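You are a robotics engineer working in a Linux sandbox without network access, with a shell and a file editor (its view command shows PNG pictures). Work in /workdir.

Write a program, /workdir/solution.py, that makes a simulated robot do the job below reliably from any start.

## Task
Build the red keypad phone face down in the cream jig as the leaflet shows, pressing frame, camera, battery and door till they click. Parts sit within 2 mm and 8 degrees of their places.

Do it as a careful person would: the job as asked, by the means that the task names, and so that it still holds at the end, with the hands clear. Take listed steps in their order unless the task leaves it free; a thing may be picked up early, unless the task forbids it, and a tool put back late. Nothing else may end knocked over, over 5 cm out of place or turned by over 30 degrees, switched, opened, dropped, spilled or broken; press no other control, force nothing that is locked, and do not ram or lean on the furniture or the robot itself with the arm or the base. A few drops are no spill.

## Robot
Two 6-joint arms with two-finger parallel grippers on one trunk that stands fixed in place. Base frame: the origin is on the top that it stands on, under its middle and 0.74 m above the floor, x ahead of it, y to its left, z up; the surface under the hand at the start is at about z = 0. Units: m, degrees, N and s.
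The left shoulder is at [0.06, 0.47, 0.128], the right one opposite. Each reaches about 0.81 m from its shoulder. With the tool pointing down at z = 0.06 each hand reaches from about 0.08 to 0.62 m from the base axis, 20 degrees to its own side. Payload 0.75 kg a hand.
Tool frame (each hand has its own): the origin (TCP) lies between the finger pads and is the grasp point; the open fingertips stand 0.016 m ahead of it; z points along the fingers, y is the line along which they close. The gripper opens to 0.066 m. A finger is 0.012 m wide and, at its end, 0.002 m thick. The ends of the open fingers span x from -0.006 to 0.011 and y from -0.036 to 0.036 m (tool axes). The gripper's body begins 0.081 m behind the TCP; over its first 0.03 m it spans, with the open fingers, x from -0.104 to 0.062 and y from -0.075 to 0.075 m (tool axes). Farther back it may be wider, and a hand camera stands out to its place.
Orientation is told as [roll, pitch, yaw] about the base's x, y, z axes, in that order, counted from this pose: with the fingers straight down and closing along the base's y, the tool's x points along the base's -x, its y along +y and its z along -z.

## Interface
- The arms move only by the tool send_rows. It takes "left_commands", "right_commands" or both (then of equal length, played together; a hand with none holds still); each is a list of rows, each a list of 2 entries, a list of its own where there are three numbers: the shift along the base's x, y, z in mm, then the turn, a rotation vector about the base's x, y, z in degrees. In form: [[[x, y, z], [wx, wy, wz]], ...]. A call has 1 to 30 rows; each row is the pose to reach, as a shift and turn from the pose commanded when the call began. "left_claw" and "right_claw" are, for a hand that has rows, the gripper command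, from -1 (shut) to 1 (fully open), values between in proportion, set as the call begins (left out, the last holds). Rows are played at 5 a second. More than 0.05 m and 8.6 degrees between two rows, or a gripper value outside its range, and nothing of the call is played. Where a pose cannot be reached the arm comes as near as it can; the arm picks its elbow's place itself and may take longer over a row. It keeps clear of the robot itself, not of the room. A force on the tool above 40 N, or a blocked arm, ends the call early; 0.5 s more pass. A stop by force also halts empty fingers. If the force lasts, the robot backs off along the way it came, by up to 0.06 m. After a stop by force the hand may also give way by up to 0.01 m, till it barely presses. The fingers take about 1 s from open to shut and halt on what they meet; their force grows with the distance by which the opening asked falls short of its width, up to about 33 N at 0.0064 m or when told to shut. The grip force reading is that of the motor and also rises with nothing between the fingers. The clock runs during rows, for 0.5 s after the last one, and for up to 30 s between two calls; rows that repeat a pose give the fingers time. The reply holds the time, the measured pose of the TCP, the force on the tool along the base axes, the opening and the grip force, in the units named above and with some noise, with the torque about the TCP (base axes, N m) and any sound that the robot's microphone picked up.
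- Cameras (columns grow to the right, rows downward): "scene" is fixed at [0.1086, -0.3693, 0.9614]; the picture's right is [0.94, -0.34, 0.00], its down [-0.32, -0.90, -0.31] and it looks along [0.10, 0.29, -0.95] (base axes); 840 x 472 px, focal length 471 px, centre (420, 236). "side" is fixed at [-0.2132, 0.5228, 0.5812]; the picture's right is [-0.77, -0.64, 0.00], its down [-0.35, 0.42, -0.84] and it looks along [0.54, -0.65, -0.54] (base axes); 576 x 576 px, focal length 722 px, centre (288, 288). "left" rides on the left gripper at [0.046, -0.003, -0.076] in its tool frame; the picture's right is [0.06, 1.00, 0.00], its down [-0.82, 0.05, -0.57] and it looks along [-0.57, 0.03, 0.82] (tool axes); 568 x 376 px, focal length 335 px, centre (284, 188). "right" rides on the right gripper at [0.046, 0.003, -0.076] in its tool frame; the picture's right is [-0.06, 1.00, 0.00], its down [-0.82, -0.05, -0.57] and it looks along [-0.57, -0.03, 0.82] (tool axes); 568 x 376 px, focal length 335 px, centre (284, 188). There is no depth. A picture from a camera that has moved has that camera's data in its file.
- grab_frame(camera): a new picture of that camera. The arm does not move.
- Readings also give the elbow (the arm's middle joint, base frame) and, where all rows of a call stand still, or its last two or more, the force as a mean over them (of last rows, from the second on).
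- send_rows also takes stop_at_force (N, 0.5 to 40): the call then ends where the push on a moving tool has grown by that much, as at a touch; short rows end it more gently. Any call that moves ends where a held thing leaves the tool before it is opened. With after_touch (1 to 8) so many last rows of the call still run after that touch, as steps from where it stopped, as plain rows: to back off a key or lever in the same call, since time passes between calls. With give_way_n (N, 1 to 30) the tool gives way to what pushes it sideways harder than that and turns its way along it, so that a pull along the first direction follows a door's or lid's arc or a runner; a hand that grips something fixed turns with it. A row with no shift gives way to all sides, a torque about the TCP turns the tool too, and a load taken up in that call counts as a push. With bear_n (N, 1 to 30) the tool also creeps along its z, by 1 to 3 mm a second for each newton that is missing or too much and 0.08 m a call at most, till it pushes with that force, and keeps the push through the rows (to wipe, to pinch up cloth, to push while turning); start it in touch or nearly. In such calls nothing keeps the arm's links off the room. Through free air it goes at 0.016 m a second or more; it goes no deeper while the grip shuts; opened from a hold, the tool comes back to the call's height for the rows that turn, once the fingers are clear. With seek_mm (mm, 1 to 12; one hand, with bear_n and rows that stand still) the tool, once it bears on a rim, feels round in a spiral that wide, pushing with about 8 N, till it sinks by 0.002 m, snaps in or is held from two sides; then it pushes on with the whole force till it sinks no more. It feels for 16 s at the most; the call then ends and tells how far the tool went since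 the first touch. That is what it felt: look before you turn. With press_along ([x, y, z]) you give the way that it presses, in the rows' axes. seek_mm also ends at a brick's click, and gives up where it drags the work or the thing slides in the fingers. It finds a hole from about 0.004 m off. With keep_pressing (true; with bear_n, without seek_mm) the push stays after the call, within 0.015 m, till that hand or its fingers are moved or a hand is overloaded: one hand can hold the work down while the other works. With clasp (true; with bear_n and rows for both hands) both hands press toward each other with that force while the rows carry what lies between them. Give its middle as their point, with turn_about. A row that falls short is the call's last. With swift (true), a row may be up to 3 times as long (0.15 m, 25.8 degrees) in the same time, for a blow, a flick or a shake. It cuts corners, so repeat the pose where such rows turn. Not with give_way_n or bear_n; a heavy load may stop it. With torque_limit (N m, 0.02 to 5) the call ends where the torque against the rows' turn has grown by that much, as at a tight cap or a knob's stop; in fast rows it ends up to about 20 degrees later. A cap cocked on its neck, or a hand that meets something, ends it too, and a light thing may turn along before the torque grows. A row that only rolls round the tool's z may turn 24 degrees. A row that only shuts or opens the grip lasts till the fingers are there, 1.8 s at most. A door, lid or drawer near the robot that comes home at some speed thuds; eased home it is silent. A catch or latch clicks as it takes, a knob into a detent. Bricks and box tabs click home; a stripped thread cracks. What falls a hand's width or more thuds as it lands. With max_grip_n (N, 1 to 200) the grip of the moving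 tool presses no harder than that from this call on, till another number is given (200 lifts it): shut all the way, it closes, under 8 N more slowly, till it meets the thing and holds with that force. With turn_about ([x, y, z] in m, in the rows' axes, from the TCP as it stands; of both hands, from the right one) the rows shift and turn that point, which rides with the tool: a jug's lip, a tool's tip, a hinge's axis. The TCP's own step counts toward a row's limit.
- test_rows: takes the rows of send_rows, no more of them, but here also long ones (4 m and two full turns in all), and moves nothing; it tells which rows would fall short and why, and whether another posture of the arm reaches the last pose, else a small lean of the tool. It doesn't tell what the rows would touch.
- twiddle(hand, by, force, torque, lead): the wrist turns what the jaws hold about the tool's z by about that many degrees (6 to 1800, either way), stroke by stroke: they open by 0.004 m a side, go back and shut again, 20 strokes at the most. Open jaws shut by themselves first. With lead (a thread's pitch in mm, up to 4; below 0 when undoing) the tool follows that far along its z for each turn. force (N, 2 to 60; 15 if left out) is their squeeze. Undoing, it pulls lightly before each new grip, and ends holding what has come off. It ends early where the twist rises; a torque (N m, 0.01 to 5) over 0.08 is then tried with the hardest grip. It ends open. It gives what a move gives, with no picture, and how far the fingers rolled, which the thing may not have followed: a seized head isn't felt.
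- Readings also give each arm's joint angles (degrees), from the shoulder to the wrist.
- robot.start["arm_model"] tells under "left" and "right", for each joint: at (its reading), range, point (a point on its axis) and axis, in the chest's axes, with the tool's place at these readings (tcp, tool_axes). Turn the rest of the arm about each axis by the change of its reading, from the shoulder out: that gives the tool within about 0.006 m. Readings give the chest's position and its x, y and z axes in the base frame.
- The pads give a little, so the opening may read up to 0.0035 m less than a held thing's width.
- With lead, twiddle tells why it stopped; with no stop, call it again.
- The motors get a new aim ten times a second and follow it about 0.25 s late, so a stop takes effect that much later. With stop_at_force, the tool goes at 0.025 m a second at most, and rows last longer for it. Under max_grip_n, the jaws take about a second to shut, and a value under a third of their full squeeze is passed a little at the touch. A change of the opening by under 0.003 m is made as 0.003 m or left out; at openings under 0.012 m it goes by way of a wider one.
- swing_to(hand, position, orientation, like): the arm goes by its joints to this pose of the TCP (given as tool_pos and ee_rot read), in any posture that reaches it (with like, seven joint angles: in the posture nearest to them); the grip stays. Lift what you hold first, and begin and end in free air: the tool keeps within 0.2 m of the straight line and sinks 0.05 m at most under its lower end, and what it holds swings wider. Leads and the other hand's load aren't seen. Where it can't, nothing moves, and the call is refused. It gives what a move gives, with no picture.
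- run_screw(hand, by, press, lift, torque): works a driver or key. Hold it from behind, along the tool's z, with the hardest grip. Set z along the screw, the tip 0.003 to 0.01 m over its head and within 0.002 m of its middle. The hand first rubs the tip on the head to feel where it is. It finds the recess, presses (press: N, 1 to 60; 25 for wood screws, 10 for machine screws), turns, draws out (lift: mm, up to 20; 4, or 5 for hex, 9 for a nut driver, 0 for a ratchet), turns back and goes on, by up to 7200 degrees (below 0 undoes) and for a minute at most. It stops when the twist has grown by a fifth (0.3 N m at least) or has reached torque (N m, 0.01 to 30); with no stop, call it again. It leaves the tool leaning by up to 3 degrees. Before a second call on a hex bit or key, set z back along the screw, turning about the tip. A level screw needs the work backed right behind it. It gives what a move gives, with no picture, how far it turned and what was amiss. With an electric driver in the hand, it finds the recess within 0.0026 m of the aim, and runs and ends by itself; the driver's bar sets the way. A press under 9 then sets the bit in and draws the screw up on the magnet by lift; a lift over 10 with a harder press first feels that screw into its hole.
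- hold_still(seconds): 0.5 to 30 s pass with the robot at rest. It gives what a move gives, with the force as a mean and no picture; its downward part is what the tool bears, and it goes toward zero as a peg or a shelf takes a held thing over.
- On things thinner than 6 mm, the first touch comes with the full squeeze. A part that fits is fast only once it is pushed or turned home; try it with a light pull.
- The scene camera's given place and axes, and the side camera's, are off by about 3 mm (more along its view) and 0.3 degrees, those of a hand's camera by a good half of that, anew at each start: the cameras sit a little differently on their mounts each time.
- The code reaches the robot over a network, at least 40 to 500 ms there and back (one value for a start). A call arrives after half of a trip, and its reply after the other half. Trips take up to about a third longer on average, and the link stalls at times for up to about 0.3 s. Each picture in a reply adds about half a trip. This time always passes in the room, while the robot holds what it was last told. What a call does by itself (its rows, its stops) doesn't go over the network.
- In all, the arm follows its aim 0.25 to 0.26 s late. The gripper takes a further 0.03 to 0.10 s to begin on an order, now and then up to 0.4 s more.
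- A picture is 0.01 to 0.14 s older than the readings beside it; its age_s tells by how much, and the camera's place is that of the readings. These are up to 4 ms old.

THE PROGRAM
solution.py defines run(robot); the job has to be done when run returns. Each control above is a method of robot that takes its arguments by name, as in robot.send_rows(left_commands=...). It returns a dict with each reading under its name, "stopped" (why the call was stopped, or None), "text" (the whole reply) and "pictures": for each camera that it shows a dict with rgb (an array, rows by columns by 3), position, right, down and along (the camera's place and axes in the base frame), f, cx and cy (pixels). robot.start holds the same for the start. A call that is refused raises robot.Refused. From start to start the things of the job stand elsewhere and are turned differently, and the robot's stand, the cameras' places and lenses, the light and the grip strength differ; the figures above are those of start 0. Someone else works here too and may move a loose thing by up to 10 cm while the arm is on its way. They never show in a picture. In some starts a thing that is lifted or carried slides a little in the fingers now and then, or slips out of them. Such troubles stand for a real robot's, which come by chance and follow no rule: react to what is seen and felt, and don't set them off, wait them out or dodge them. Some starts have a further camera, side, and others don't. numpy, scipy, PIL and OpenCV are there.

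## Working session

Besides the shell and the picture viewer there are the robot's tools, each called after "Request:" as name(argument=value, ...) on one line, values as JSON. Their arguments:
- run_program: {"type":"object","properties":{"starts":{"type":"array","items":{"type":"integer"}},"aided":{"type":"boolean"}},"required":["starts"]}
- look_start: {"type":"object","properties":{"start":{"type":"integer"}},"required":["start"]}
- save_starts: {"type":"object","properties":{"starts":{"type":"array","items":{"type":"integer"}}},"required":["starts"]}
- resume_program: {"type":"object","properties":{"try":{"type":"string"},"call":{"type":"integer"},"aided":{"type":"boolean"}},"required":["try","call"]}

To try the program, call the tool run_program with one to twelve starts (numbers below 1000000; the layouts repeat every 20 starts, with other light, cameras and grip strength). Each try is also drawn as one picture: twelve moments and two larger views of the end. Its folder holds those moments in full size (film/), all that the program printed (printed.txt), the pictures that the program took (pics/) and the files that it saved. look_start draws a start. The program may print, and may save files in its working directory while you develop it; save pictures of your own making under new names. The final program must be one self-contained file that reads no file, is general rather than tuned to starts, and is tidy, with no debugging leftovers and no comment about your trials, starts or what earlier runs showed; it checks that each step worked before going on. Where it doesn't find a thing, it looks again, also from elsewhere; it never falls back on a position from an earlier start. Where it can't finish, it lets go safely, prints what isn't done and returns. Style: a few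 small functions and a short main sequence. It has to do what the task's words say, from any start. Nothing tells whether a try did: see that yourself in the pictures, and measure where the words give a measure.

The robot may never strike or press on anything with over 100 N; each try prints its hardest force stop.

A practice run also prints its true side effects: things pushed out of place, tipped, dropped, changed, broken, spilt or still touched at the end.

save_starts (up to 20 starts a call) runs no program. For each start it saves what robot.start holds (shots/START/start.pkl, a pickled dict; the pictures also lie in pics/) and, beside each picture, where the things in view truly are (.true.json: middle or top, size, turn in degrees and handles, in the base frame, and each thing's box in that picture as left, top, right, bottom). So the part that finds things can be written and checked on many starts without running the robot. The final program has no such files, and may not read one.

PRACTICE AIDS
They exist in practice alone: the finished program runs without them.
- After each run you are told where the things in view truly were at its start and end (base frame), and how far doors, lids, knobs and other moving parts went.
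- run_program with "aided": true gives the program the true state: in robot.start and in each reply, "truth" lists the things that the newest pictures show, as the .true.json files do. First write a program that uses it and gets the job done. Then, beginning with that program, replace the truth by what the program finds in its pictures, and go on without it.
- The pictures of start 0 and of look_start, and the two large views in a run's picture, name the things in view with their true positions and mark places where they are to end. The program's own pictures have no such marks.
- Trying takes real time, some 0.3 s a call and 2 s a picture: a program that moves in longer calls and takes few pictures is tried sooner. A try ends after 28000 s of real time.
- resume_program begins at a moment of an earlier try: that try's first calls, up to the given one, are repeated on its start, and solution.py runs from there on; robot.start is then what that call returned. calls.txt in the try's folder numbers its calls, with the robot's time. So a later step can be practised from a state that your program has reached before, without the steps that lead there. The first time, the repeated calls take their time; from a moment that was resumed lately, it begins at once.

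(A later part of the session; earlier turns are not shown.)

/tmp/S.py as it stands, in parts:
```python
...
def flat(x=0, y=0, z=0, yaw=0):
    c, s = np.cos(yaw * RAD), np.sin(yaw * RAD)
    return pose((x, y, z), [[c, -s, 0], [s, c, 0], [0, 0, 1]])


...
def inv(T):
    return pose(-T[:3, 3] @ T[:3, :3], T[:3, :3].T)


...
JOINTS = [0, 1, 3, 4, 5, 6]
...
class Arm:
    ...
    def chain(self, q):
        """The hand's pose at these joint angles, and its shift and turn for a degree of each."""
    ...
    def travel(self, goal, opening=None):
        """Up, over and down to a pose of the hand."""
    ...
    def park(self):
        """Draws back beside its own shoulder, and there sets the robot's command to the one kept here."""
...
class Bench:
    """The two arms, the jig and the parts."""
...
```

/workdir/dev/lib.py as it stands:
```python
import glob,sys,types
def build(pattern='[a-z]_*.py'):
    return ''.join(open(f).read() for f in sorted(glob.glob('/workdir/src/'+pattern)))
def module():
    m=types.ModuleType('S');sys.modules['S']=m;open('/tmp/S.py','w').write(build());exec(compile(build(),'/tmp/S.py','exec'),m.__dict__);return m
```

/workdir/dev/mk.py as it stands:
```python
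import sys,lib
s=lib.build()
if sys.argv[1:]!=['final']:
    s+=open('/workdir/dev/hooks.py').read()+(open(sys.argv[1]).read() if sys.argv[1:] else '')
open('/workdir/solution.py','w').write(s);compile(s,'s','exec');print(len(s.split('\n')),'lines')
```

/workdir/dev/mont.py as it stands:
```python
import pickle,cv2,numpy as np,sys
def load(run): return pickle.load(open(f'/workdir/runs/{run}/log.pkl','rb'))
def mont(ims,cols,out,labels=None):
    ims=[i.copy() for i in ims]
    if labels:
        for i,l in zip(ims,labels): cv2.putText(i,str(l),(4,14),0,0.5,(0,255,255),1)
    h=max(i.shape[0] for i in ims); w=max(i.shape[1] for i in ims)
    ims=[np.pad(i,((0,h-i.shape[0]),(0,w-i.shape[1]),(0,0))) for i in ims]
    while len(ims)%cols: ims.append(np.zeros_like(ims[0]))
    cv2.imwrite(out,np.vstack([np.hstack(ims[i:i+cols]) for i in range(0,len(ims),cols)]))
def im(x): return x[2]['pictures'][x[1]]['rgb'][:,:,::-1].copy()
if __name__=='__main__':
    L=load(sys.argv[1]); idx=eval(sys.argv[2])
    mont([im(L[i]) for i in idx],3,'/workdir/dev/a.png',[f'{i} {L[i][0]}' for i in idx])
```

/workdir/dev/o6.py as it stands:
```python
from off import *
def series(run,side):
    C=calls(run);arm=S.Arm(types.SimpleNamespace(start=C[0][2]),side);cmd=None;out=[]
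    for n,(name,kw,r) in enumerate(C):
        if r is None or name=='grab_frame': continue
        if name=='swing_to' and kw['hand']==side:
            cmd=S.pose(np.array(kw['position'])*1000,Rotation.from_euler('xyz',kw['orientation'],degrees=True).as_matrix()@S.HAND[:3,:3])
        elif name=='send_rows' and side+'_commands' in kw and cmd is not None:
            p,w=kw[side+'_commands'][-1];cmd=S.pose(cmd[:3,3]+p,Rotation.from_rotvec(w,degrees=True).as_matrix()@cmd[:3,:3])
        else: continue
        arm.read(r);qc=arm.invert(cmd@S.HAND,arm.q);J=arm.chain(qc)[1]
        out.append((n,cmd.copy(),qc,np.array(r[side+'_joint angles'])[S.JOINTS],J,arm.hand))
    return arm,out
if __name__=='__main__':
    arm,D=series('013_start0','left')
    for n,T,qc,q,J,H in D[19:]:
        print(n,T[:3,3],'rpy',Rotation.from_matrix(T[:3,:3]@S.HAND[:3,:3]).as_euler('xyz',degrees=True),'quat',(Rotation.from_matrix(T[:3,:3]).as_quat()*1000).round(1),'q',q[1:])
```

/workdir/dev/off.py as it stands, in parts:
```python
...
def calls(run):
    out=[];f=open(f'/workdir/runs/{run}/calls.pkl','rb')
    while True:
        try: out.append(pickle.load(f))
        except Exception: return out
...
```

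View /workdir/start0/pics/000_scene.png

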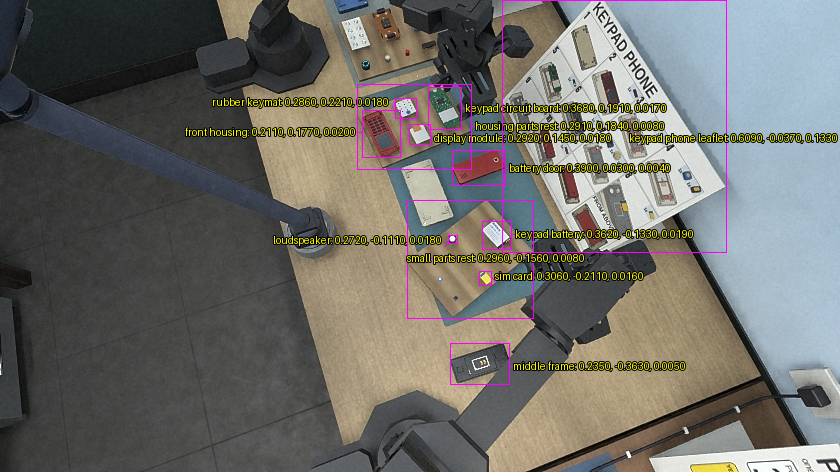

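```bash
cd /workdir; cat runs/013_start0/printed.txt | tail -42; cd dev; python o6.py | cut -c1-200
```

```text
w.1  -0.10 -0.00 -0.00 -0.00 -0.00 -0.00 |  0.00  0.00  0.10  0.00 -0.10  0.00 |  0.01 -1.21 -0.57 -0.15  0.08  0.13 |  0.00 -0.10 -0.00
w.1   0.10  0.00  0.00  0.00  0.00  0.00 |  0.00  0.00  0.00  0.00  0.00  0.00 |  0.11 -1.21 -0.57 -0.15  0.08  0.13 |  0.00  0.00  0.00
w.1  -0.10 -0.00 -0.00 -0.00 -0.00 -0.00 |  0.00  0.00 -0.10  0.00  0.10  0.00 |  0.01 -1.21 -0.47 -0.15 -0.02  0.13 | -0.00  0.00  0.10
w.1r  0.10  0.00  0.00  0.00  0.00  0.00 |  0.00  0.00  0.00  0.00  0.00  0.00 |  0.11 -1.21 -0.47 -0.15 -0.02  0.13 |  0.00  0.00  0.00
w.1r -0.10 -0.00 -0.00 -0.00 -0.00 -0.00 |  0.00  0.00  0.10  0.00 -0.10  0.00 |  0.01 -1.21 -0.57 -0.15  0.08  0.13 |  0.10 -0.23 -0.01
w.1r  0.10  0.00  0.00  0.00  0.00  0.00 |  0.00  0.00  0.00  0.00  0.00  0.00 |  0.11 -1.21 -0.57 -0.15  0.08  0.13 | -0.10  0.10 -0.00
w.1r -0.10 -0.00 -0.00 -0.00 -0.00 -0.00 |  0.00  0.00  0.00  0.00  0.10  0.00 |  0.01 -1.21 -0.57 -0.15 -0.02  0.13 |  0.00  0.33  0.01
s.06  0.00  0.06  0.00  0.00  0.00  0.00 |  0.00  0.00  0.00  0.00  0.00  0.00 |  0.01 -1.15 -0.57 -0.15 -0.02  0.13 | -0.00 -0.10  0.10
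s.06  0.00  0.06  0.00  0.00  0.00  0.00 |  0.00  0.00  0.00  0.00 -0.10  0.00 |  0.01 -1.09 -0.57 -0.15  0.08  0.13 |  0.10 -0.23 -0.01
s.06  0.00  0.06  0.00  0.00  0.00  0.00 |  0.00  0.00  0.00  0.00  0.20  0.00 |  0.01 -1.03 -0.57 -0.15 -0.12  0.13 | -0.33  0.76  0.11
s.06  0.00  0.06  0.00  0.00  0.00  0.00 |  0.00  0.00 -0.10  0.00  0.00  0.00 |  0.01 -0.97 -0.47 -0.15 -0.12  0.13 |  0.10 -0.10 -0.00
s.06  0.00  0.06  0.00  0.00  0.00  0.00 |  0.00  0.00  0.00  0.00  0.00  0.00 |  0.01 -0.91 -0.47 -0.15 -0.12  0.13 |  0.00  0.00  0.00
s.06  0.00  0.06  0.00  0.00  0.00  0.00 |  0.00  0.00  0.00  0.00 -0.10  0.00 |  0.01 -0.85 -0.47 -0.15 -0.02  0.13 |  0.23 -0.43 -0.01
s.06  0.00  0.06  0.00  0.00  0.00  0.00 |  0.00  0.00  0.00  0.00 -0.10  0.00 |  0.01 -0.79 -0.47 -0.15  0.07  0.13 |  0.10 -0.43 -0.11
s.06  0.00  0.06  0.00  0.00  0.00  0.00 |  0.00  0.00  0.10  0.00 -0.10  0.00 |  0.01 -0.73 -0.56 -0.15  0.17  0.13 |  0.10 -0.43 -0.01
e.1   0.00  0.00  0.10  0.00  0.00  0.00 |  0.00  0.00  0.00 -0.30  0.00  0.00 |  0.01 -0.73 -0.46  0.15  0.17  0.13 |  1.48  0.66 -0.19
e.1   0.00  0.00  0.10  0.00  0.00  0.00 |  0.00  0.00  0.00  0.00  0.00  0.00 |  0.01 -0.73 -0.36  0.15  0.17  0.13 | -0.10  0.20 -0.10
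e.1   0.00  0.00  0.10  0.00  0.00  0.00 |  0.00  0.00  0.00  0.00  0.30  0.00 |  0.01 -0.73 -0.26  0.15 -0.13  0.13 | -0.73  1.21 -0.28
e.1   0.00  0.00  0.10  0.00  0.00  0.00 |  0.00  0.00  0.00  0.00  0.00  0.00 |  0.01 -0.73 -0.16  0.15 -0.13  0.13 | -0.10 -0.00 -0.10
e.1   0.00  0.00  0.10  0.00  0.00  0.00 |  0.00  0.00  0.00  0.00  0.00  0.00 |  0.01 -0.73 -0.06  0.15 -0.13  0.13 | -0.03  0.10 -0.10
e.1   0.00  0.00  0.10  0.00  0.00  0.00 |  0.00  0.00  0.20  0.00 -0.10  0.00 |  0.01 -0.73 -0.16  0.15 -0.03  0.13 | -0.30  0.43 -0.99
e.1   0.00  0.00  0.10  0.00  0.00  0.00 |  0.00  0.00  0.10  0.00  0.10  0.00 |  0.01 -0.73 -0.16  0.15 -0.13  0.13 | -0.20  0.53 -0.09
e.1   0.00  0.00  0.10  0.00  0.00  0.00 |  0.00  0.00  0.00  0.00  0.10  0.00 |  0.01 -0.73 -0.06  0.15 -0.23  0.13 | -0.13  0.33 -0.09
p.1   0.00  0.00  0.00  0.00  0.10  0.00 |  0.00  0.00  0.10  0.00 -0.20  0.00 |  0.01 -0.73 -0.16  0.15  0.07  0.13 | -0.00  0.10 -1.00
p.1   0.00  0.00  0.00  0.00  0.10  0.00 |  0.00  0.10  0.10  0.00  0.00  0.00 |  0.01 -0.83 -0.26  0.15  0.17  0.13 | -0.20  0.13 -0.69
p.1   0.00  0.00  0.00  0.00  0.10  0.00 |  0.00  0.00  0.00  0.00  0.50  0.00 |  0.01 -0.83 -0.26  0.15 -0.23  0.13 | -0.76  1.91  0.03
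p.1   0.00  0.00  0.00  0.00  0.10  0.00 |  0.00  0.00  0.00  0.00  0.00  0.00 |  0.01 -0.83 -0.26  0.15 -0.13  0.13 | -0.00 -0.10  0.00
p.1   0.00  0.00  0.00  0.00  0.10  0.00 |  0.00  0.00  0.00  0.00  0.00  0.00 |  0.01 -0.83 -0.26  0.15 -0.03  0.13 |  0.01  0.00 -0.10
p.1   0.00  0.00  0.00  0.00  0.10  0.00 |  0.00  0.00  0.00  0.00  0.00  0.00 |  0.01 -0.83 -0.26  0.15  0.07  0.13 | -0.00 -0.00 -0.10
p.1   0.00  0.00  0.00  0.00  0.10  0.00 |  0.00  0.00  0.00  0.00  0.00  0.00 |  0.01 -0.83 -0.26  0.15  0.17  0.13 | -0.10  0.03  0.01
p.1   0.00  0.00  0.00  0.00  0.10  0.00 |  0.00  0.00  0.00  0.10  0.10  0.00 |  0.01 -0.83 -0.26  0.05  0.17  0.13 | -0.66  0.00  0.10
p.1   0.00  0.00  0.00  0.00  0.10  0.00 |  0.00  0.00  0.00  0.00  0.40  0.00 |  0.01 -0.84 -0.26  0.05 -0.13  0.13 | -0.63  1.28 -0.08
p.1   0.00  0.00  0.00  0.00  0.10  0.00 |  0.00  0.00  0.00  0.00  0.00  0.00 |  0.01 -0.84 -0.26  0.05 -0.03  0.13 |  0.00  0.00  0.00
p.1r -0.00 -0.00 -0.00 -0.00 -0.10 -0.00 |  0.00  0.00  0.00  0.00  0.00  0.00 |  0.01 -0.84 -0.26  0.05 -0.13  0.13 | -0.03  0.10 -0.10
p.1r -0.00 -0.00 -0.00 -0.00 -0.10 -0.00 |  0.00  0.00  0.00  0.00  0.00  0.00 |  0.01 -0.84 -0.26  0.05 -0.23  0.13 | -0.00  0.03 -0.09
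p.1r -0.00 -0.00 -0.00 -0.00 -0.10 -0.00 |  0.00  0.00  0.00  0.00  0.00  0.00 |  0.01 -0.84 -0.26  0.05 -0.33  0.13 | -0.00 -0.10 -0.10
p.1r -0.00 -0.00 -0.00 -0.00 -0.10 -0.00 |  0.00  0.00  0.00  0.00  0.00  0.00 |  0.01 -0.84 -0.26  0.05 -0.43  0.13 |  0.03 -0.10 -0.00
p.1r -0.00 -0.00 -0.00 -0.00 -0.10 -0.00 |  0.00  0.10  0.00  0.00  0.00  0.00 |  0.01 -0.94 -0.26  0.05 -0.53  0.13 |  0.10 -0.03  0.09
p.1r -0.00 -0.00 -0.00 -0.00 -0.10 -0.00 |  0.00  0.00 -0.10  0.00  0.00  0.00 |  0.01 -0.94 -0.16  0.05 -0.63  0.13 |  0.00 -0.10 -0.00
p.1r -0.00 -0.00 -0.00 -0.00 -0.10 -0.00 |  0.00  0.00  0.00  0.10 -0.40  0.00 |  0.01 -0.94 -0.16 -0.05 -0.33  0.13 |  0.63 -1.61 -0.23
p.1r -0.00 -0.00 -0.00 -0.00 -0.10 -0.00 |  0.00  0.00  0.00  0.00  0.00  0.00 |  0.01 -0.94 -0.16 -0.05 -0.43  0.13 |  0.00  0.10 -0.10
calls 56 sim 56.6 real 63 cpu 1
23 [261.03  -5.97  99.77] rpy [  0.45  -1.73 -90.  ] quat [707.  707.   -7.9  13.5] q [ 34.4  66.3   0.4  79.3 -23.2]
24 [261.02  -5.95  99.23] rpy [  0.43  -1.67 -90.  ] quat [707.  707.   -7.7  13. ] q [ 34.4  66.3   0.4  79.2 -23.2]
25 [261.01  -5.92  98.69] rpy [  0.41  -1.62 -90.  ] quat [707.  707.   -7.5  12.5] q [ 34.4  66.3   0.4  79.4 -23.2]
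26 [261.    -5.89  98.15] rpy [  0.38  -1.56 -90.  ] quat [707.  707.1  -7.3  12. ] q [ 34.4  66.2   0.4  79.4 -23.2]
27 [260.98  -5.86  97.61] rpy [  0.36  -1.51 -90.  ] quat [707.  707.1  -7.1  11.5] q [ 34.4  66.2   0.4  79.4 -23.2]
28 [260.97  -5.83  97.06] rpy [  0.34  -1.45 -90.  ] quat [707.  707.1  -6.9  11. ] q [ 34.4  66.2   0.4  79.3 -23.2]
29 [260.96  -5.8   96.52] rpy [  0.31  -1.4  -90.  ] quat [707.  707.1  -6.7  10.6] q [ 34.4  66.2   0.4  79.2 -23.2]
30 [260.95  -5.77  95.98] rpy [  0.29  -1.34 -90.  ] quat [707.  707.1  -6.5  10.1] q [ 34.4  66.3   0.4  79.1 -23.2]
31 [260.78  -5.37  95.46] rpy [  0.25  -1.25 -90.  ] quat [707.  707.1  -6.2   9.3] q [ 34.4  66.3   0.1  79.1 -23.2]
32 [260.61  -4.97  94.94] rpy [  0.21  -1.16 -90.  ] quat [707.  707.1  -5.8   8.5] q [ 34.4  66.3   0.1  79.1 -23.2]
33 [260.43  -4.57  94.41] rpy [  0.17  -1.07 -90.  ] quat [707.1 707.1  -5.5   7.6] q [ 34.4  66.3   0.1  79.4 -23.2]
34 [260.26  -4.17  93.89] rpy [  0.13  -0.97 -90.  ] quat [707.1 707.1  -5.2   6.8] q [ 34.4  66.3   0.1  79.4 -23.2]
35 [260.09  -3.76  93.37] rpy [  0.09  -0.88 -90.  ] quat [707.1 707.1  -4.9   6. ] q [ 34.4  66.3   0.1  79.4 -23.2]
36 [259.92  -3.36  92.85] rpy [  0.06  -0.79 -90.  ] quat [707.1 707.1  -4.5   5.2] q [ 34.4  66.5   0.1  79.3 -23.2]
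37 [259.75  -2.95  92.33] rpy [  0.02  -0.7  -90.  ] quat [707.1 707.1  -4.2   4.4] q [ 34.4  66.6   0.1  79.4 -23.2]
38 [259.58  -2.55  91.81] rpy [ -0.02  -0.61 -89.99] quat [707.1 707.1  -3.9   3.6] q [ 34.4  66.6   0.1  79.5 -23.2]
39 [259.44  -2.23  91.81] rpy [ -0.06  -0.51 -89.99] quat [707.1 707.1  -3.6   2.8] q [ 34.4  66.7   0.1  79.3 -23.2]
40 [259.31  -1.91  91.81] rpy [ -0.1   -0.42 -89.99] quat [707.1 707.1  -3.2   2. ] q [ 34.5  66.8   0.1  79.3 -23.2]
41 [259.17  -1.58  91.8 ] rpy [ -0.14  -0.33 -90.  ] quat [707.1 707.1  -2.9   1.2] q [ 34.5  66.8   0.1  79.8 -23.2]
42 [259.03  -1.26  91.8 ] rpy [ -0.18  -0.24 -90.  ] quat [707.1 707.1  -2.6   0.4] q [ 34.5  66.8   0.1  79.8 -23.2]
43 [258.9   -0.94  91.8 ] rpy [ -0.22  -0.15 -90.  ] quat [707.1 707.1  -2.2  -0.4] q [ 34.5  66.8   0.1  79.8 -23.2]
44 [258.76  -0.62  91.8 ] rpy [ -0.26  -0.05 -90.  ] quat [707.1 707.1  -1.9  -1.3] q [ 34.5  66.8   0.1  79.8 -23.2]
45 [258.62  -0.3   91.8 ] rpy [ -0.3    0.04 -90.  ] quat [707.1 707.1  -1.6  -2.1] q [ 34.5  66.8   0.1  79.8 -23.2]
46 [258.49   0.02  91.81] rpy [ -0.34   0.13 -90.  ] quat [707.1 707.1  -1.3  -2.9] q [ 34.5  66.8   0.2  79.9 -23.2]
47 [258.35   0.34  91.81] rpy [ -0.37   0.22 -90.  ] quat [707.1 707.1  -0.9  -3.7] q [ 34.5  66.8   0.2  80.3 -23.2]
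48 [258.21   0.66  91.81] rpy [ -0.41   0.31 -90.  ] quat [707.1 707.1  -0.6  -4.5] q [ 34.5  66.8   0.2  80.3 -23.2]
49 [258.35   0.34  91.81] rpy [ -0.37   0.22 -90.  ] quat [707.1 707.1  -0.9  -3.7] q [ 34.5  66.8   0.2  80.3 -23.2]
50 [258.49   0.02  91.81] rpy [ -0.34   0.13 -90.  ] quat [707.1 707.1  -1.3  -2.9] q [ 34.5  66.8   0.2  80.3 -23.2]
51 [258.62  -0.3   91.8 ] rpy [ -0.3    0.04 -90.  ] quat [707.1 707.1  -1.6  -2.1] q [ 34.5  66.8   0.2  80.3 -23.2]
52 [258.76  -0.62  91.8 ] rpy [ -0.26  -0.05 -90.  ] quat [707.1 707.1  -1.9  -1.3] q [ 34.5  66.8   0.2  80.3 -23.2]
53 [258.9   -0.94  91.8 ] rpy [ -0.22  -0.15 -90.  ] quat [707.1 707.1  -2.2  -0.4] q [ 34.6  66.8   0.2  80.3 -23.2]
54 [259.03  -1.26  91.8 ] rpy [ -0.18  -0.24 -90.  ] quat [707.1 707.1  -2.6   0.4] q [ 34.6  66.7   0.2  80.3 -23.2]
55 [259.17  -1.58  91.8 ] rpy [ -0.14  -0.33 -90.  ] quat [707.1 707.1  -2.9   1.2] q [ 34.6  66.7   0.3  79.9 -23.2]
56 [259.31  -1.91  91.81] rpy [ -0.1   -0.42 -89.99] quat [707.1 707.1  -3.2   2. ] q [ 34.6  66.7   0.3  79.9 -23.2]
```

```bash
cd /workdir/dev; cat > x4.py <<'EOF'
def main(robot):
    b = Bench(robot); a = b.arms[1]; b.arms[0].park(); a.park()
    a.travel(flat(400, -470, 120, 0))
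    def sweep(tag, d, w, n):
        out = []
        for k in range(n):
            r = robot.send_rows(right_commands=[[d, w]]); out.append(np.array(r['right_joint angles'])[JOINTS])
        out = np.array(out)
        print(tag)
        for j in range(6):
            if np.ptp(out[:, j]) > .05: print(' j%d %.1f' % (j, out[0, j]), ' '.join('%d' % round(10 * (v - out[0, j])) for v in out[:, j]))
    sweep('x+', [.4, 0, 0], [0, 0, 0], 30)
    sweep('x-', [-.4, 0, 0], [0, 0, 0], 30)
    sweep('wy+', [0, 0, 0], [0, .05, 0], 40)
    sweep('wy-', [0, 0, 0], [0, -.05, 0], 40)
    sweep('wx+', [0, 0, 0], [.05, 0, 0], 30)
    sweep('wx-', [0, 0, 0], [-.05, 0, 0], 30)
    sweep('y+', [0, .3, 0], [0, 0, 0], 20)
    sweep('y-', [0, -.3, 0], [0, 0, 0], 20)
EOF
python mk.py x4.py
```

```text
835 lines
```

Request:
run_program(starts=[0])

```text
start 0: the program ran to its end; ended at 189 s after 245 calls; force stops 0; side effects: none; picture: runs/014_start0/film.png
truly, at the start (base frame, m): front housing middle [0.211, 0.177, 0.02], turned -85.0 degrees; rubber keymat middle [0.286, 0.221, 0.018], turned -85.0 degrees; display module middle [0.292, 0.145, 0.018], turned -85.0 degrees; earpiece middle [0.202, -0.135, 0.018], turned -71.0 degrees; microphone middle [0.218, -0.182, 0.018], turned -71.0 degrees; keypad circuit board middle [0.368, 0.191, 0.017], turned -85.0 degrees; loudspeaker middle [0.272, -0.111, 0.018], turned -71.0 degrees; vibration motor middle [0.29, -0.163, 0.018], turned -71.0 degrees; sim card middle [0.306, -0.211, 0.016], turned -71.0 degrees; middle frame middle [0.235, -0.363, 0.005], turned 177.0 degrees; camera module middle [0.234, -0.23, 0.019], turned -71.0 degrees; keypad battery middle [0.362, -0.133, 0.019], turned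 -71.0 degrees; battery door middle [0.39, 0.03, 0.004], turned 2.0 degrees; housing parts rest middle [0.291, 0.184, 0.008], turned -85.0 degrees; small parts rest middle [0.296, -0.156, 0.008], turned -71.0 degrees; keypad phone leaflet middle [0.609, -0.037, 0.133], turned -88.0 degrees
truly, at the end (base frame, m): front housing middle [0.211, 0.177, 0.02], turned -85.0 degrees; rubber keymat middle [0.286, 0.221, 0.018], turned -85.0 degrees; display module middle [0.292, 0.145, 0.018], turned -85.0 degrees; earpiece middle [0.202, -0.135, 0.018], turned -71.0 degrees; microphone middle [0.218, -0.182, 0.018], turned -71.0 degrees; keypad circuit board middle [0.368, 0.191, 0.017], turned -85.0 degrees; loudspeaker middle [0.272, -0.111, 0.018], turned -71.0 degrees; vibration motor middle [0.29, -0.163, 0.018], turned -71.0 degrees; sim card middle [0.306, -0.211, 0.016], turned -71.0 degrees; middle frame middle [0.235, -0.363, 0.005], turned 177.0 degrees; camera module middle [0.234, -0.23, 0.019], turned -71.0 degrees; keypad battery middle [0.362, -0.133, 0.019], turned -71.0 degrees; battery door middle [0.39, 0.03, 0.004], turned 2.0 degrees; charge indicator middle [0.235, 0.365, 0.014], turned -90.0 degrees; torch module middle [0.29, 0.365, 0.014], turned -90.0 degrees; spring plate middle [0.24, 0.46, 0.018], turned -90.0 degrees
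6 0 0 0 1 1 1 1 1 1 1 1 1 1 0 0 0 0 0 0 0 0 -1 -1 -1 -1 -2 -2 -2 -2 -6 -6 -6 -6 -7 -7 -7 -7 -7 -7 -8
 j3 -0.1 0 0 0 0 0 0 0 0 0 0 0 0 0 0 0 0 0 0 0 0 0 0 0 0 0 0 0 0 0 1 1 1 1 1 1 1 1 2 2 2
 j4 72.0 0 0 0 0 -1 1 2 2 2 3 3 3 6 6 6 6 6 6 6 7 7 8 10 10 10 10 11 11 11 18 18 18 18 18 18 18 18 18 18 18
 j5 -0.2 0 0 0 0 0 0 0 0 0 0 0 0 0 0 0 0 0 0 0 0 0 0 0 0 0 0 0 0 0 -1 -1 -1 -1 -1 -1 -1 -1 -1 -1 -1
wy-
 j1 0.7 0 1 1 1 1 1 1 1 1 1 1 1 1 1 1 1 1 1 1 1 1 1 1 1 1 1 1 1 1 1 1 1 1 0 0 0 0 0 0 0
 j2 106.8 0 0 0 0 0 0 -1 -1 -1 -1 -1 -1 -1 -1 -1 -1 0 0 0 0 0 0 0 0 0 1 1 2 2 2 2 2 2 2 4 6 6 6 6 6
 j3 0.1 0 0 0 0 0 0 0 0 0 0 0 0 0 0 0 0 0 0 0 0 0 0 0 -1 -1 -1 -1 -1 -1 -1 -1 -1 -1 -1 -1 -1 -1 -1 -1 -1
 j4 73.8 0 0 0 0 0 1 1 1 1 1 1 1 1 -6 -6 -6 -6 -6 -6 -6 -6 -6 -6 -6 -7 -12 -12 -12 -12 -12 -12 -12 -12 -12 -12 -15 -15 -15 -15 -15
 j5 -0.3 0 0 0 0 0 -1 -1 -1 -1 -1 -1 -1 -1 -1 -1 -1 -1 -1 -1 -1 -1 -1 0 -1 -1 0 0 0 0 0 0 0 0 0 0 0 0 0 0 0
wx+
 j0 -0.2 0 0 0 0 0 0 0 0 0 0 0 0 -1 -1 -1 -1 -1 -1 -1 -1 -1 -2 -2 -2 -2 -5 -5 -5 -5 -5
 j1 0.7 0 0 -1 -1 -1 -1 -1 -1 -1 -1 -1 -2 -2 -2 -2 -2 -2 -2 -2 -2 -3 -3 -3 -3 -3 -4 -4 -4 -4 -4
 j2 107.4 0 1 1 1 1 1 1 1 1 1 2 2 2 2 2 2 2 2 2 2 2 3 3 3 3 3 4 4 4 4
 j3 0.0 0 2 2 2 2 2 2 2 2 2 2 3 7 7 7 7 7 7 7 7 10 10 10 10 10 15 15 15 15 15
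 j4 72.2 0 -2 -2 -2 -2 -2 -2 -2 -2 -2 -2 -2 -2 -2 -2 -1 -1 -1 -1 -1 -3 -4 -4 -4 -4 -3 -3 -3 -3 -3
 j5 -0.3 0 -1 -1 -1 -1 -1 -1 -1 -1 -1 -2 -2 -6 -6 -6 -6 -6 -6 -6 -6 -6 -6 -6 -6 -6 -12 -12 -12 -12 -12
wx-
 j0 -0.7 0 0 0 0 -1 -1 -1 -1 -1 -1 -1 -1 -1 -1 -1 -1 -1 -1 -1 -1 -1 -1 -1 -1 -1 -1 -1 0 0 1
 j1 0.3 0 0 0 0 0 0 0 0 0 0 0 0 -1 -1 -1 -1 -1 -1 -1 -1 -1 -1 -1 -1 -1 -1 -1 -1 -1 -1
 j2 107.8 0 0 0 0 0 0 0 0 0 0 0 0 0 0 0 0 0 0 0 0 0 0 0 0 0 0 0 1 1 1
 j3 1.5 0 0 0 0 0 0 0 0 -4 -4 -4 -4 -4 -4 -4 -4 -4 -4 -9 -9 -9 -9 -9 -9 -9 -9 -9 -9 -9 -14
 j4 71.9 0 0 0 0 0 0 0 0 -1 2 2 2 2 2 1 1 1 1 2 1 1 1 1 1 1 1 1 1 1 0
 j5 -1.5 0 0 -1 -1 -1 -1 -1 -1 4 4 4 4 4 4 4 4 4 4 7 7 7 7 8 8 8 8 8 8 8 12
y+
 j0 -0.6 0 2 2 2 2 2 3 4 5 5 5 6 8 8 8 8 8 10 10 10
 j1 0.2 0 0 0 -1 -1 -1 -1 -1 -1 -1 -1 -1 -1 -1 -1 -1 -1 -1 -1 -1
 j3 0.1 0 0 0 0 0 -1 -1 -1 -1 -1 -1 -1 -1 -1 -1 -1 -1 -1 -1 -1
 j4 71.9 0 0 0 0 0 0 0 0 0 0 0 0 0 0 0 0 0 1 0 0
 j5 -0.3 0 1 1 1 2 2 3 3 5 5 5 5 7 7 7 7 8 9 9 10
y-
 j0 0.4 0 0 0 0 0 0 0 0 0 0 0 0 0 0 0 -1 -1 -2 -3 -3
 j1 0.1 0 0 0 0 0 0 0 0 0 0 -1 -1 -1 -1 -1 -1 -1 -1 -1 -1
 j2 107.9 0 0 0 0 0 0 0 0 0 0 0 0 0 1 1 1 0 0 0 1
 j5 0.7 0 0 0 0 0 0 0 0 -1 -1 -1 -2 -2 -3 -3 -3 -3 -5 -5 -6
calls 245 sim 189.0 real 173 cpu 1
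```

```bash
cd /workdir; head -22 runs/014_start0/printed.txt
```

```text
x+
 j0 0.0 0 0 0 0 0 0 0 0 0 0 0 0 0 -1 -1 -1 -1 -1 -1 -1 -1 -1 -1 -1 -1 -1 -1 -1 -1 -1
 j1 -0.5 0 2 2 3 4 6 6 7 7 7 9 9 9 11 11 14 14 14 16 16 17 17 17 19 19 19 19 22 22 23
 j2 108.3 0 0 -1 -2 -2 -4 -4 -6 -7 -7 -8 -9 -9 -12 -12 -14 -14 -15 -17 -17 -17 -18 -18 -21 -21 -21 -21 -25 -25 -26
 j4 72.1 0 -1 -1 -1 -2 -2 -2 -2 -2 -2 -2 -2 -2 0 0 0 0 0 0 0 0 0 0 1 1 1 1 2 2 2
x-
 j1 1.8 0 0 0 0 0 0 0 0 0 0 0 0 0 0 -1 -1 -1 -1 -3 -3 -5 -6 -7 -7 -8 -8 -9 -11 -11 -12
 j2 105.7 0 0 0 0 0 0 0 0 0 0 3 3 3 4 6 6 6 6 8 9 11 11 14 14 15 15 15 16 16 19
 j4 72.3 0 0 0 0 0 0 -1 -1 -1 -1 -2 -2 -2 -2 -2 -2 -2 -2 -2 -2 -2 -2 -3 -3 -3 -3 -3 -3 -3 -3
wy+
 j0 -0.1 0 0 0 0 0 0 0 0 0 0 0 0 0 0 0 0 0 0 0 0 0 0 0 0 0 0 0 0 0 0 0 0 0 -1 -1 -1 -1 -1 -1 -1
 j1 0.6 0 0 -1 -1 -1 -1 -1 -1 -1 -1 -1 -1 -1 -1 -1 -1 -1 -1 -1 -1 -1 -1 -1 -1 -1 -1 -1 -1 -1 1 1 1 1 1 1 1 1 1 1 1
 j2 107.6 0 0 0 1 1 1 1 1 1 1 1 1 1 0 0 0 0 0 0 0 0 -1 -1 -1 -1 -2 -2 -2 -2 -6 -6 -6 -6 -7 -7 -7 -7 -7 -7 -8
 j3 -0.1 0 0 0 0 0 0 0 0 0 0 0 0 0 0 0 0 0 0 0 0 0 0 0 0 0 0 0 0 0 1 1 1 1 1 1 1 1 2 2 2
 j4 72.0 0 0 0 0 -1 1 2 2 2 3 3 3 6 6 6 6 6 6 6 7 7 8 10 10 10 10 11 11 11 18 18 18 18 18 18 18 18 18 18 18
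 j5 -0.2 0 0 0 0 0 0 0 0 0 0 0 0 0 0 0 0 0 0 0 0 0 0 0 0 0 0 0 0 0 -1 -1 -1 -1 -1 -1 -1 -1 -1 -1 -1
wy-
 j1 0.7 0 1 1 1 1 1 1 1 1 1 1 1 1 1 1 1 1 1 1 1 1 1 1 1 1 1 1 1 1 1 1 1 1 0 0 0 0 0 0 0
 j2 106.8 0 0 0 0 0 0 -1 -1 -1 -1 -1 -1 -1 -1 -1 -1 0 0 0 0 0 0 0 0 0 1 1 2 2 2 2 2 2 2 4 6 6 6 6 6
 j3 0.1 0 0 0 0 0 0 0 0 0 0 0 0 0 0 0 0 0 0 0 0 0 0 0 -1 -1 -1 -1 -1 -1 -1 -1 -1 -1 -1 -1 -1 -1 -1 -1 -1
 j4 73.8 0 0 0 0 0 1 1 1 1 1 1 1 1 -6 -6 -6 -6 -6 -6 -6 -6 -6 -6 -6 -7 -12 -12 -12 -12 -12 -12 -12 -12 -12 -12 -15 -15 -15 -15 -15
 j5 -0.3 0 0 0 0 0 -1 -1 -1 -1 -1 -1 -1 -1 -1 -1 -1 -1 -1 -1 -1 -1 -1 0 -1 -1 0 0 0 0 0 0 0 0 0 0 0 0 0 0 0
```

```bash
cd /workdir/dev; cat > o7.py <<'EOF'
from off import *
import sys
from o6 import series
C=calls('014_start0');arm,D=series('014_start0','right')
rows=[]
for n,T,qc,q,J,H in D:
    r=C[n][2];F=np.array(r['right_wrist_force']);M=np.array(r['right_ft_torque'])
    Tq,J=arm.chain(q);tcp=(Tq@S.inv(S.HAND))[:3,3]
    M2=M+np.cross((tcp-Tq[:3,3])/1000,F)
    tau=(J[:3].T/S.RAD/1000)@F+J[3:].T@M2
    rows.append((n,qc,q,tau))
names=['x+']*30+['x-']*30+['wy+']*40+['wy-']*40+['wx+']*30+['wx-']*30+['y+']*20+['y-']*20
rows=rows[-240:]
for tag,js in (('x+',(1,2,4)),('wy-',(2,4)),('wx+',(0,3,5)),('wx-',(0,3,5)),('y+',(0,5)),('y-',(0,5))):
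    R=[r for r,nm in zip(rows,names) if nm==tag];print(tag)
    for j in js:
        print(' j%d lead'%j,' '.join('%3d'%round(100*(r[1][j]-r[2][j])) for r in R))
        print('    tau ',' '.join('%3d'%round(-100*r[3][j]) for r in R))
print(C[30][2]['text'])
EOF
python o7.py
```

```text
x+
 j1 lead  -7 -19 -12 -15 -18 -31 -23 -26 -19 -12 -24 -17 -10 -23 -16 -38 -31 -24 -37 -30 -32 -25 -18 -31 -24 -16  -9 -32 -25 -28
    tau  -23 -28  -4 -38 -40 -40 -13 -19   2 -38 -70 -23 -23 -29  -2 -44 -45 -91 -55 -42 -22   8 -12 -37 -40 -27 -35 -35 -24 -12
 j2 lead -101 -110 -108 -107 -116 -104 -113 -102 -100 -109 -108 -107 -115 -94 -103 -92 -100 -99 -88 -97 -106 -104 -113 -92 -101 -110 -119 -87 -96 -95
    tau  -131 -192 -164 -187 -162 -192 -152 -167 -115 -201 -203 -168 -165 -183 -144 -205 -203 -219 -209 -165 -149 -137 -147 -202 -179 -154 -158 -184 -175 -170
 j4 lead -17  -5  -4  -3   9  10  12  13  15  16  18  19  21   2   4   5   7   9  10  12  13  15  17   8  10  12  13   5   7   8
    tau  -83 -117 -106 -108 -91 -112 -100 -94 -76 -112 -95 -96 -94 -100 -95 -110 -109 -91 -110 -88 -92 -102 -94 -112 -91 -82 -81 -99 -99 -107
wy-
 j2 lead -91 -87 -83 -79 -76 -72 -58 -54 -50 -47 -43 -39 -35 -31 -28 -24 -30 -26 -22 -19 -15 -11  -7  -3   0  -6  -2  -8  -4  -1   3   7  11  15  -1 -18 -14 -10  -6  -2
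    tau  -153 -132 -113 -55 -42 -128 -142 -162 -113 -91 -118 -35 -16 126 100 115  -8 -31  25  13 -46 101  96  18  57 140 146  88 125 155  82 135 101 102 172 143 178 189 172 152
 j4 lead  33  27  22  16  10  -5 -11 -17 -22 -28 -34 -39 -45  19  14   8   2  -3  -9 -15 -20 -26 -32 -37 -33  11   6   0  -6 -11 -17 -23 -28 -34 -40 -16 -21 -27 -33 -38
    tau  -80 -70 -74 -28 -20 -68 -67 -82 -71 -64 -88 -34 -30  57  49  55  -7   1  17   8 -12  56  59  15   6  78  74  50  77  87  43  73  53  62  93  92 111 112 101 102
wx+
 j0 lead -11 -14 -17 -20 -23 -25 -28 -31 -34 -37 -40 -43 -36 -39 -42 -45 -47 -50 -53 -56 -59 -52 -55 -58 -61 -34 -36 -39 -42 -45
    tau  -31 -28 -34  -1 -14  14 -13 -25   5 -23 -26 -25 -15 -17 -18  12   0 -45 -32 -17 -17 -39 -44 -12  12   1  -7 -27   9 -11
 j3 lead  20   6  11  16  22  27  32  38  43  48  54  49  14  20  25  30  36  41  46  52  27  32  38  43  48   4   9  14  20  25
    tau  -19 -18 -17   1  -7  12  -3 -11   1 -18 -12 -15 -10  -1  -3   6   1 -20 -15  -7  -4 -15 -18  -2  11   1  -4 -17   2  -3
 j5 lead  -5   0  -4  -9 -13 -17 -22 -26 -31 -35 -30 -34   2  -3  -7 -12 -16 -21 -25 -30 -34 -38 -43 -47 -52   4  -1  -5 -10 -14
    tau    3  -7  -4  -6  -4  -4  -5  -3  -5  -8  -5  -3  -6   0   1  -5  -7   0   1   0   0  -2   3   2   2  -4  -7  -7  -5  -3
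wx-
 j0 lead -42 -39 -36 -34 -21 -18 -15 -12  -9  -6  -3   0   3   5   8  11  14  17  20  23  26  29  32  35  37  40  43  36  39  32
    tau  -33  25 -19 -42 -11  -6  -8 -25 -22 -20   7  19  20  -6  20   0  18  -6   8  46   6  13  -1 -11 -24  29  32  49  14  39
 j3 lead  20  14   9   4  -2  -7 -12 -18  17  12   6   1  -4 -10 -15 -20 -26 -31  14   8   3  -2  -8 -13 -18 -24 -29 -34 -40   5
    tau  -19  12 -11 -24  -6   1  -3 -11  -9  -4   9  11   8  -2   8   1   8  -5   5  20   0   9   1  -2 -18  15  17  25   4  19
 j5 lead -10  -5   9  14  18  23  27  32 -14 -10  -5  -1   4   8  13  17  21  26   0   5   9  14   8  13  17  21  26  30  35  -1
    tau   -5  -4  -5  -6  -3  -4  -2  -3   1   3   0   5   1   6   0   3  -1   2   5   2   4   4   4   7  -1   5   6   3   6   2
y+
 j0 lead  37  22  27  32  37  42  37  32  27  32  37  32  17  22  27  32  37  22  27  32
    tau   28  12  36  32   4  25  15  23  12  27  11  43  69   2 -14  85  48  45  35  23
 j5 lead   4  -1   4   9   4  10   5  10  -5   0   5  10  -5   0   5  10   5   0   5   0
    tau    2   5   5   6   6   2   2   8   9   4   3   2   4   5   4   2   4   3   3   2
y-
 j0 lead  27  22  17  12   7   2  -3  -8 -13 -18 -23 -28 -33 -38 -43 -38 -43 -38 -33 -38
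    tau   25   9  34  27  26  -7  -3  17   7  11 -24 -33 -19 -39 -10  -8  -8 -40 -22   4
 j5 lead  -5 -10 -15 -20 -25 -30 -35 -40 -35 -40 -45 -40 -45 -40 -46 -51 -56 -41 -46 -41
    tau    6   2   2   2   2   1   0  -2  -3 -11  -4  -5  -5  -9  -7  -6  -6  -5  -2  -4
t: 27.2
left_tool_pos: [0.2528, 0.3897, 0.2062]
left_ee_rot: [0.3, -0.1, -19.8]
left_wrist_force: [1.1, -1.2, -0.7]
left_ft_torque: [-0.06, -0.01, 0.07]
left_gripper_width: 0.0659
left_grasp_force: 0.1
left_joint angles: [23.0, -28.6, 0.0, 121.3, -0.3, 87.2, 3.1]
left_elbow: [-0.0239, 0.5059, 0.42]
right_tool_pos: [0.4136, -0.471, 0.1358]
right_ee_rot: [-0.1, -0.2, 0.1]
right_wrist_force: [-5.0, -0.6, -1.5]
right_ft_torque: [0.02, -0.09, 0.0]
right_gripper_width: 0.0659
right_grasp_force: 0.0
right_joint angles: [-0.1, 1.4, 0.0, 106.2, -0.1, 72.2, -0.2]
right_elbow: [0.1268, -0.4701, 0.4261]
right joints allow a turn about the tool's z of: [170.0, -170.0]
chest position: [0.0001, -0.0, 0.128]
chest axes: [[1.0, 0.0, 0.0], [0.0, 1.0, 0.0], [0.0, 0.0, 1.0]]
```

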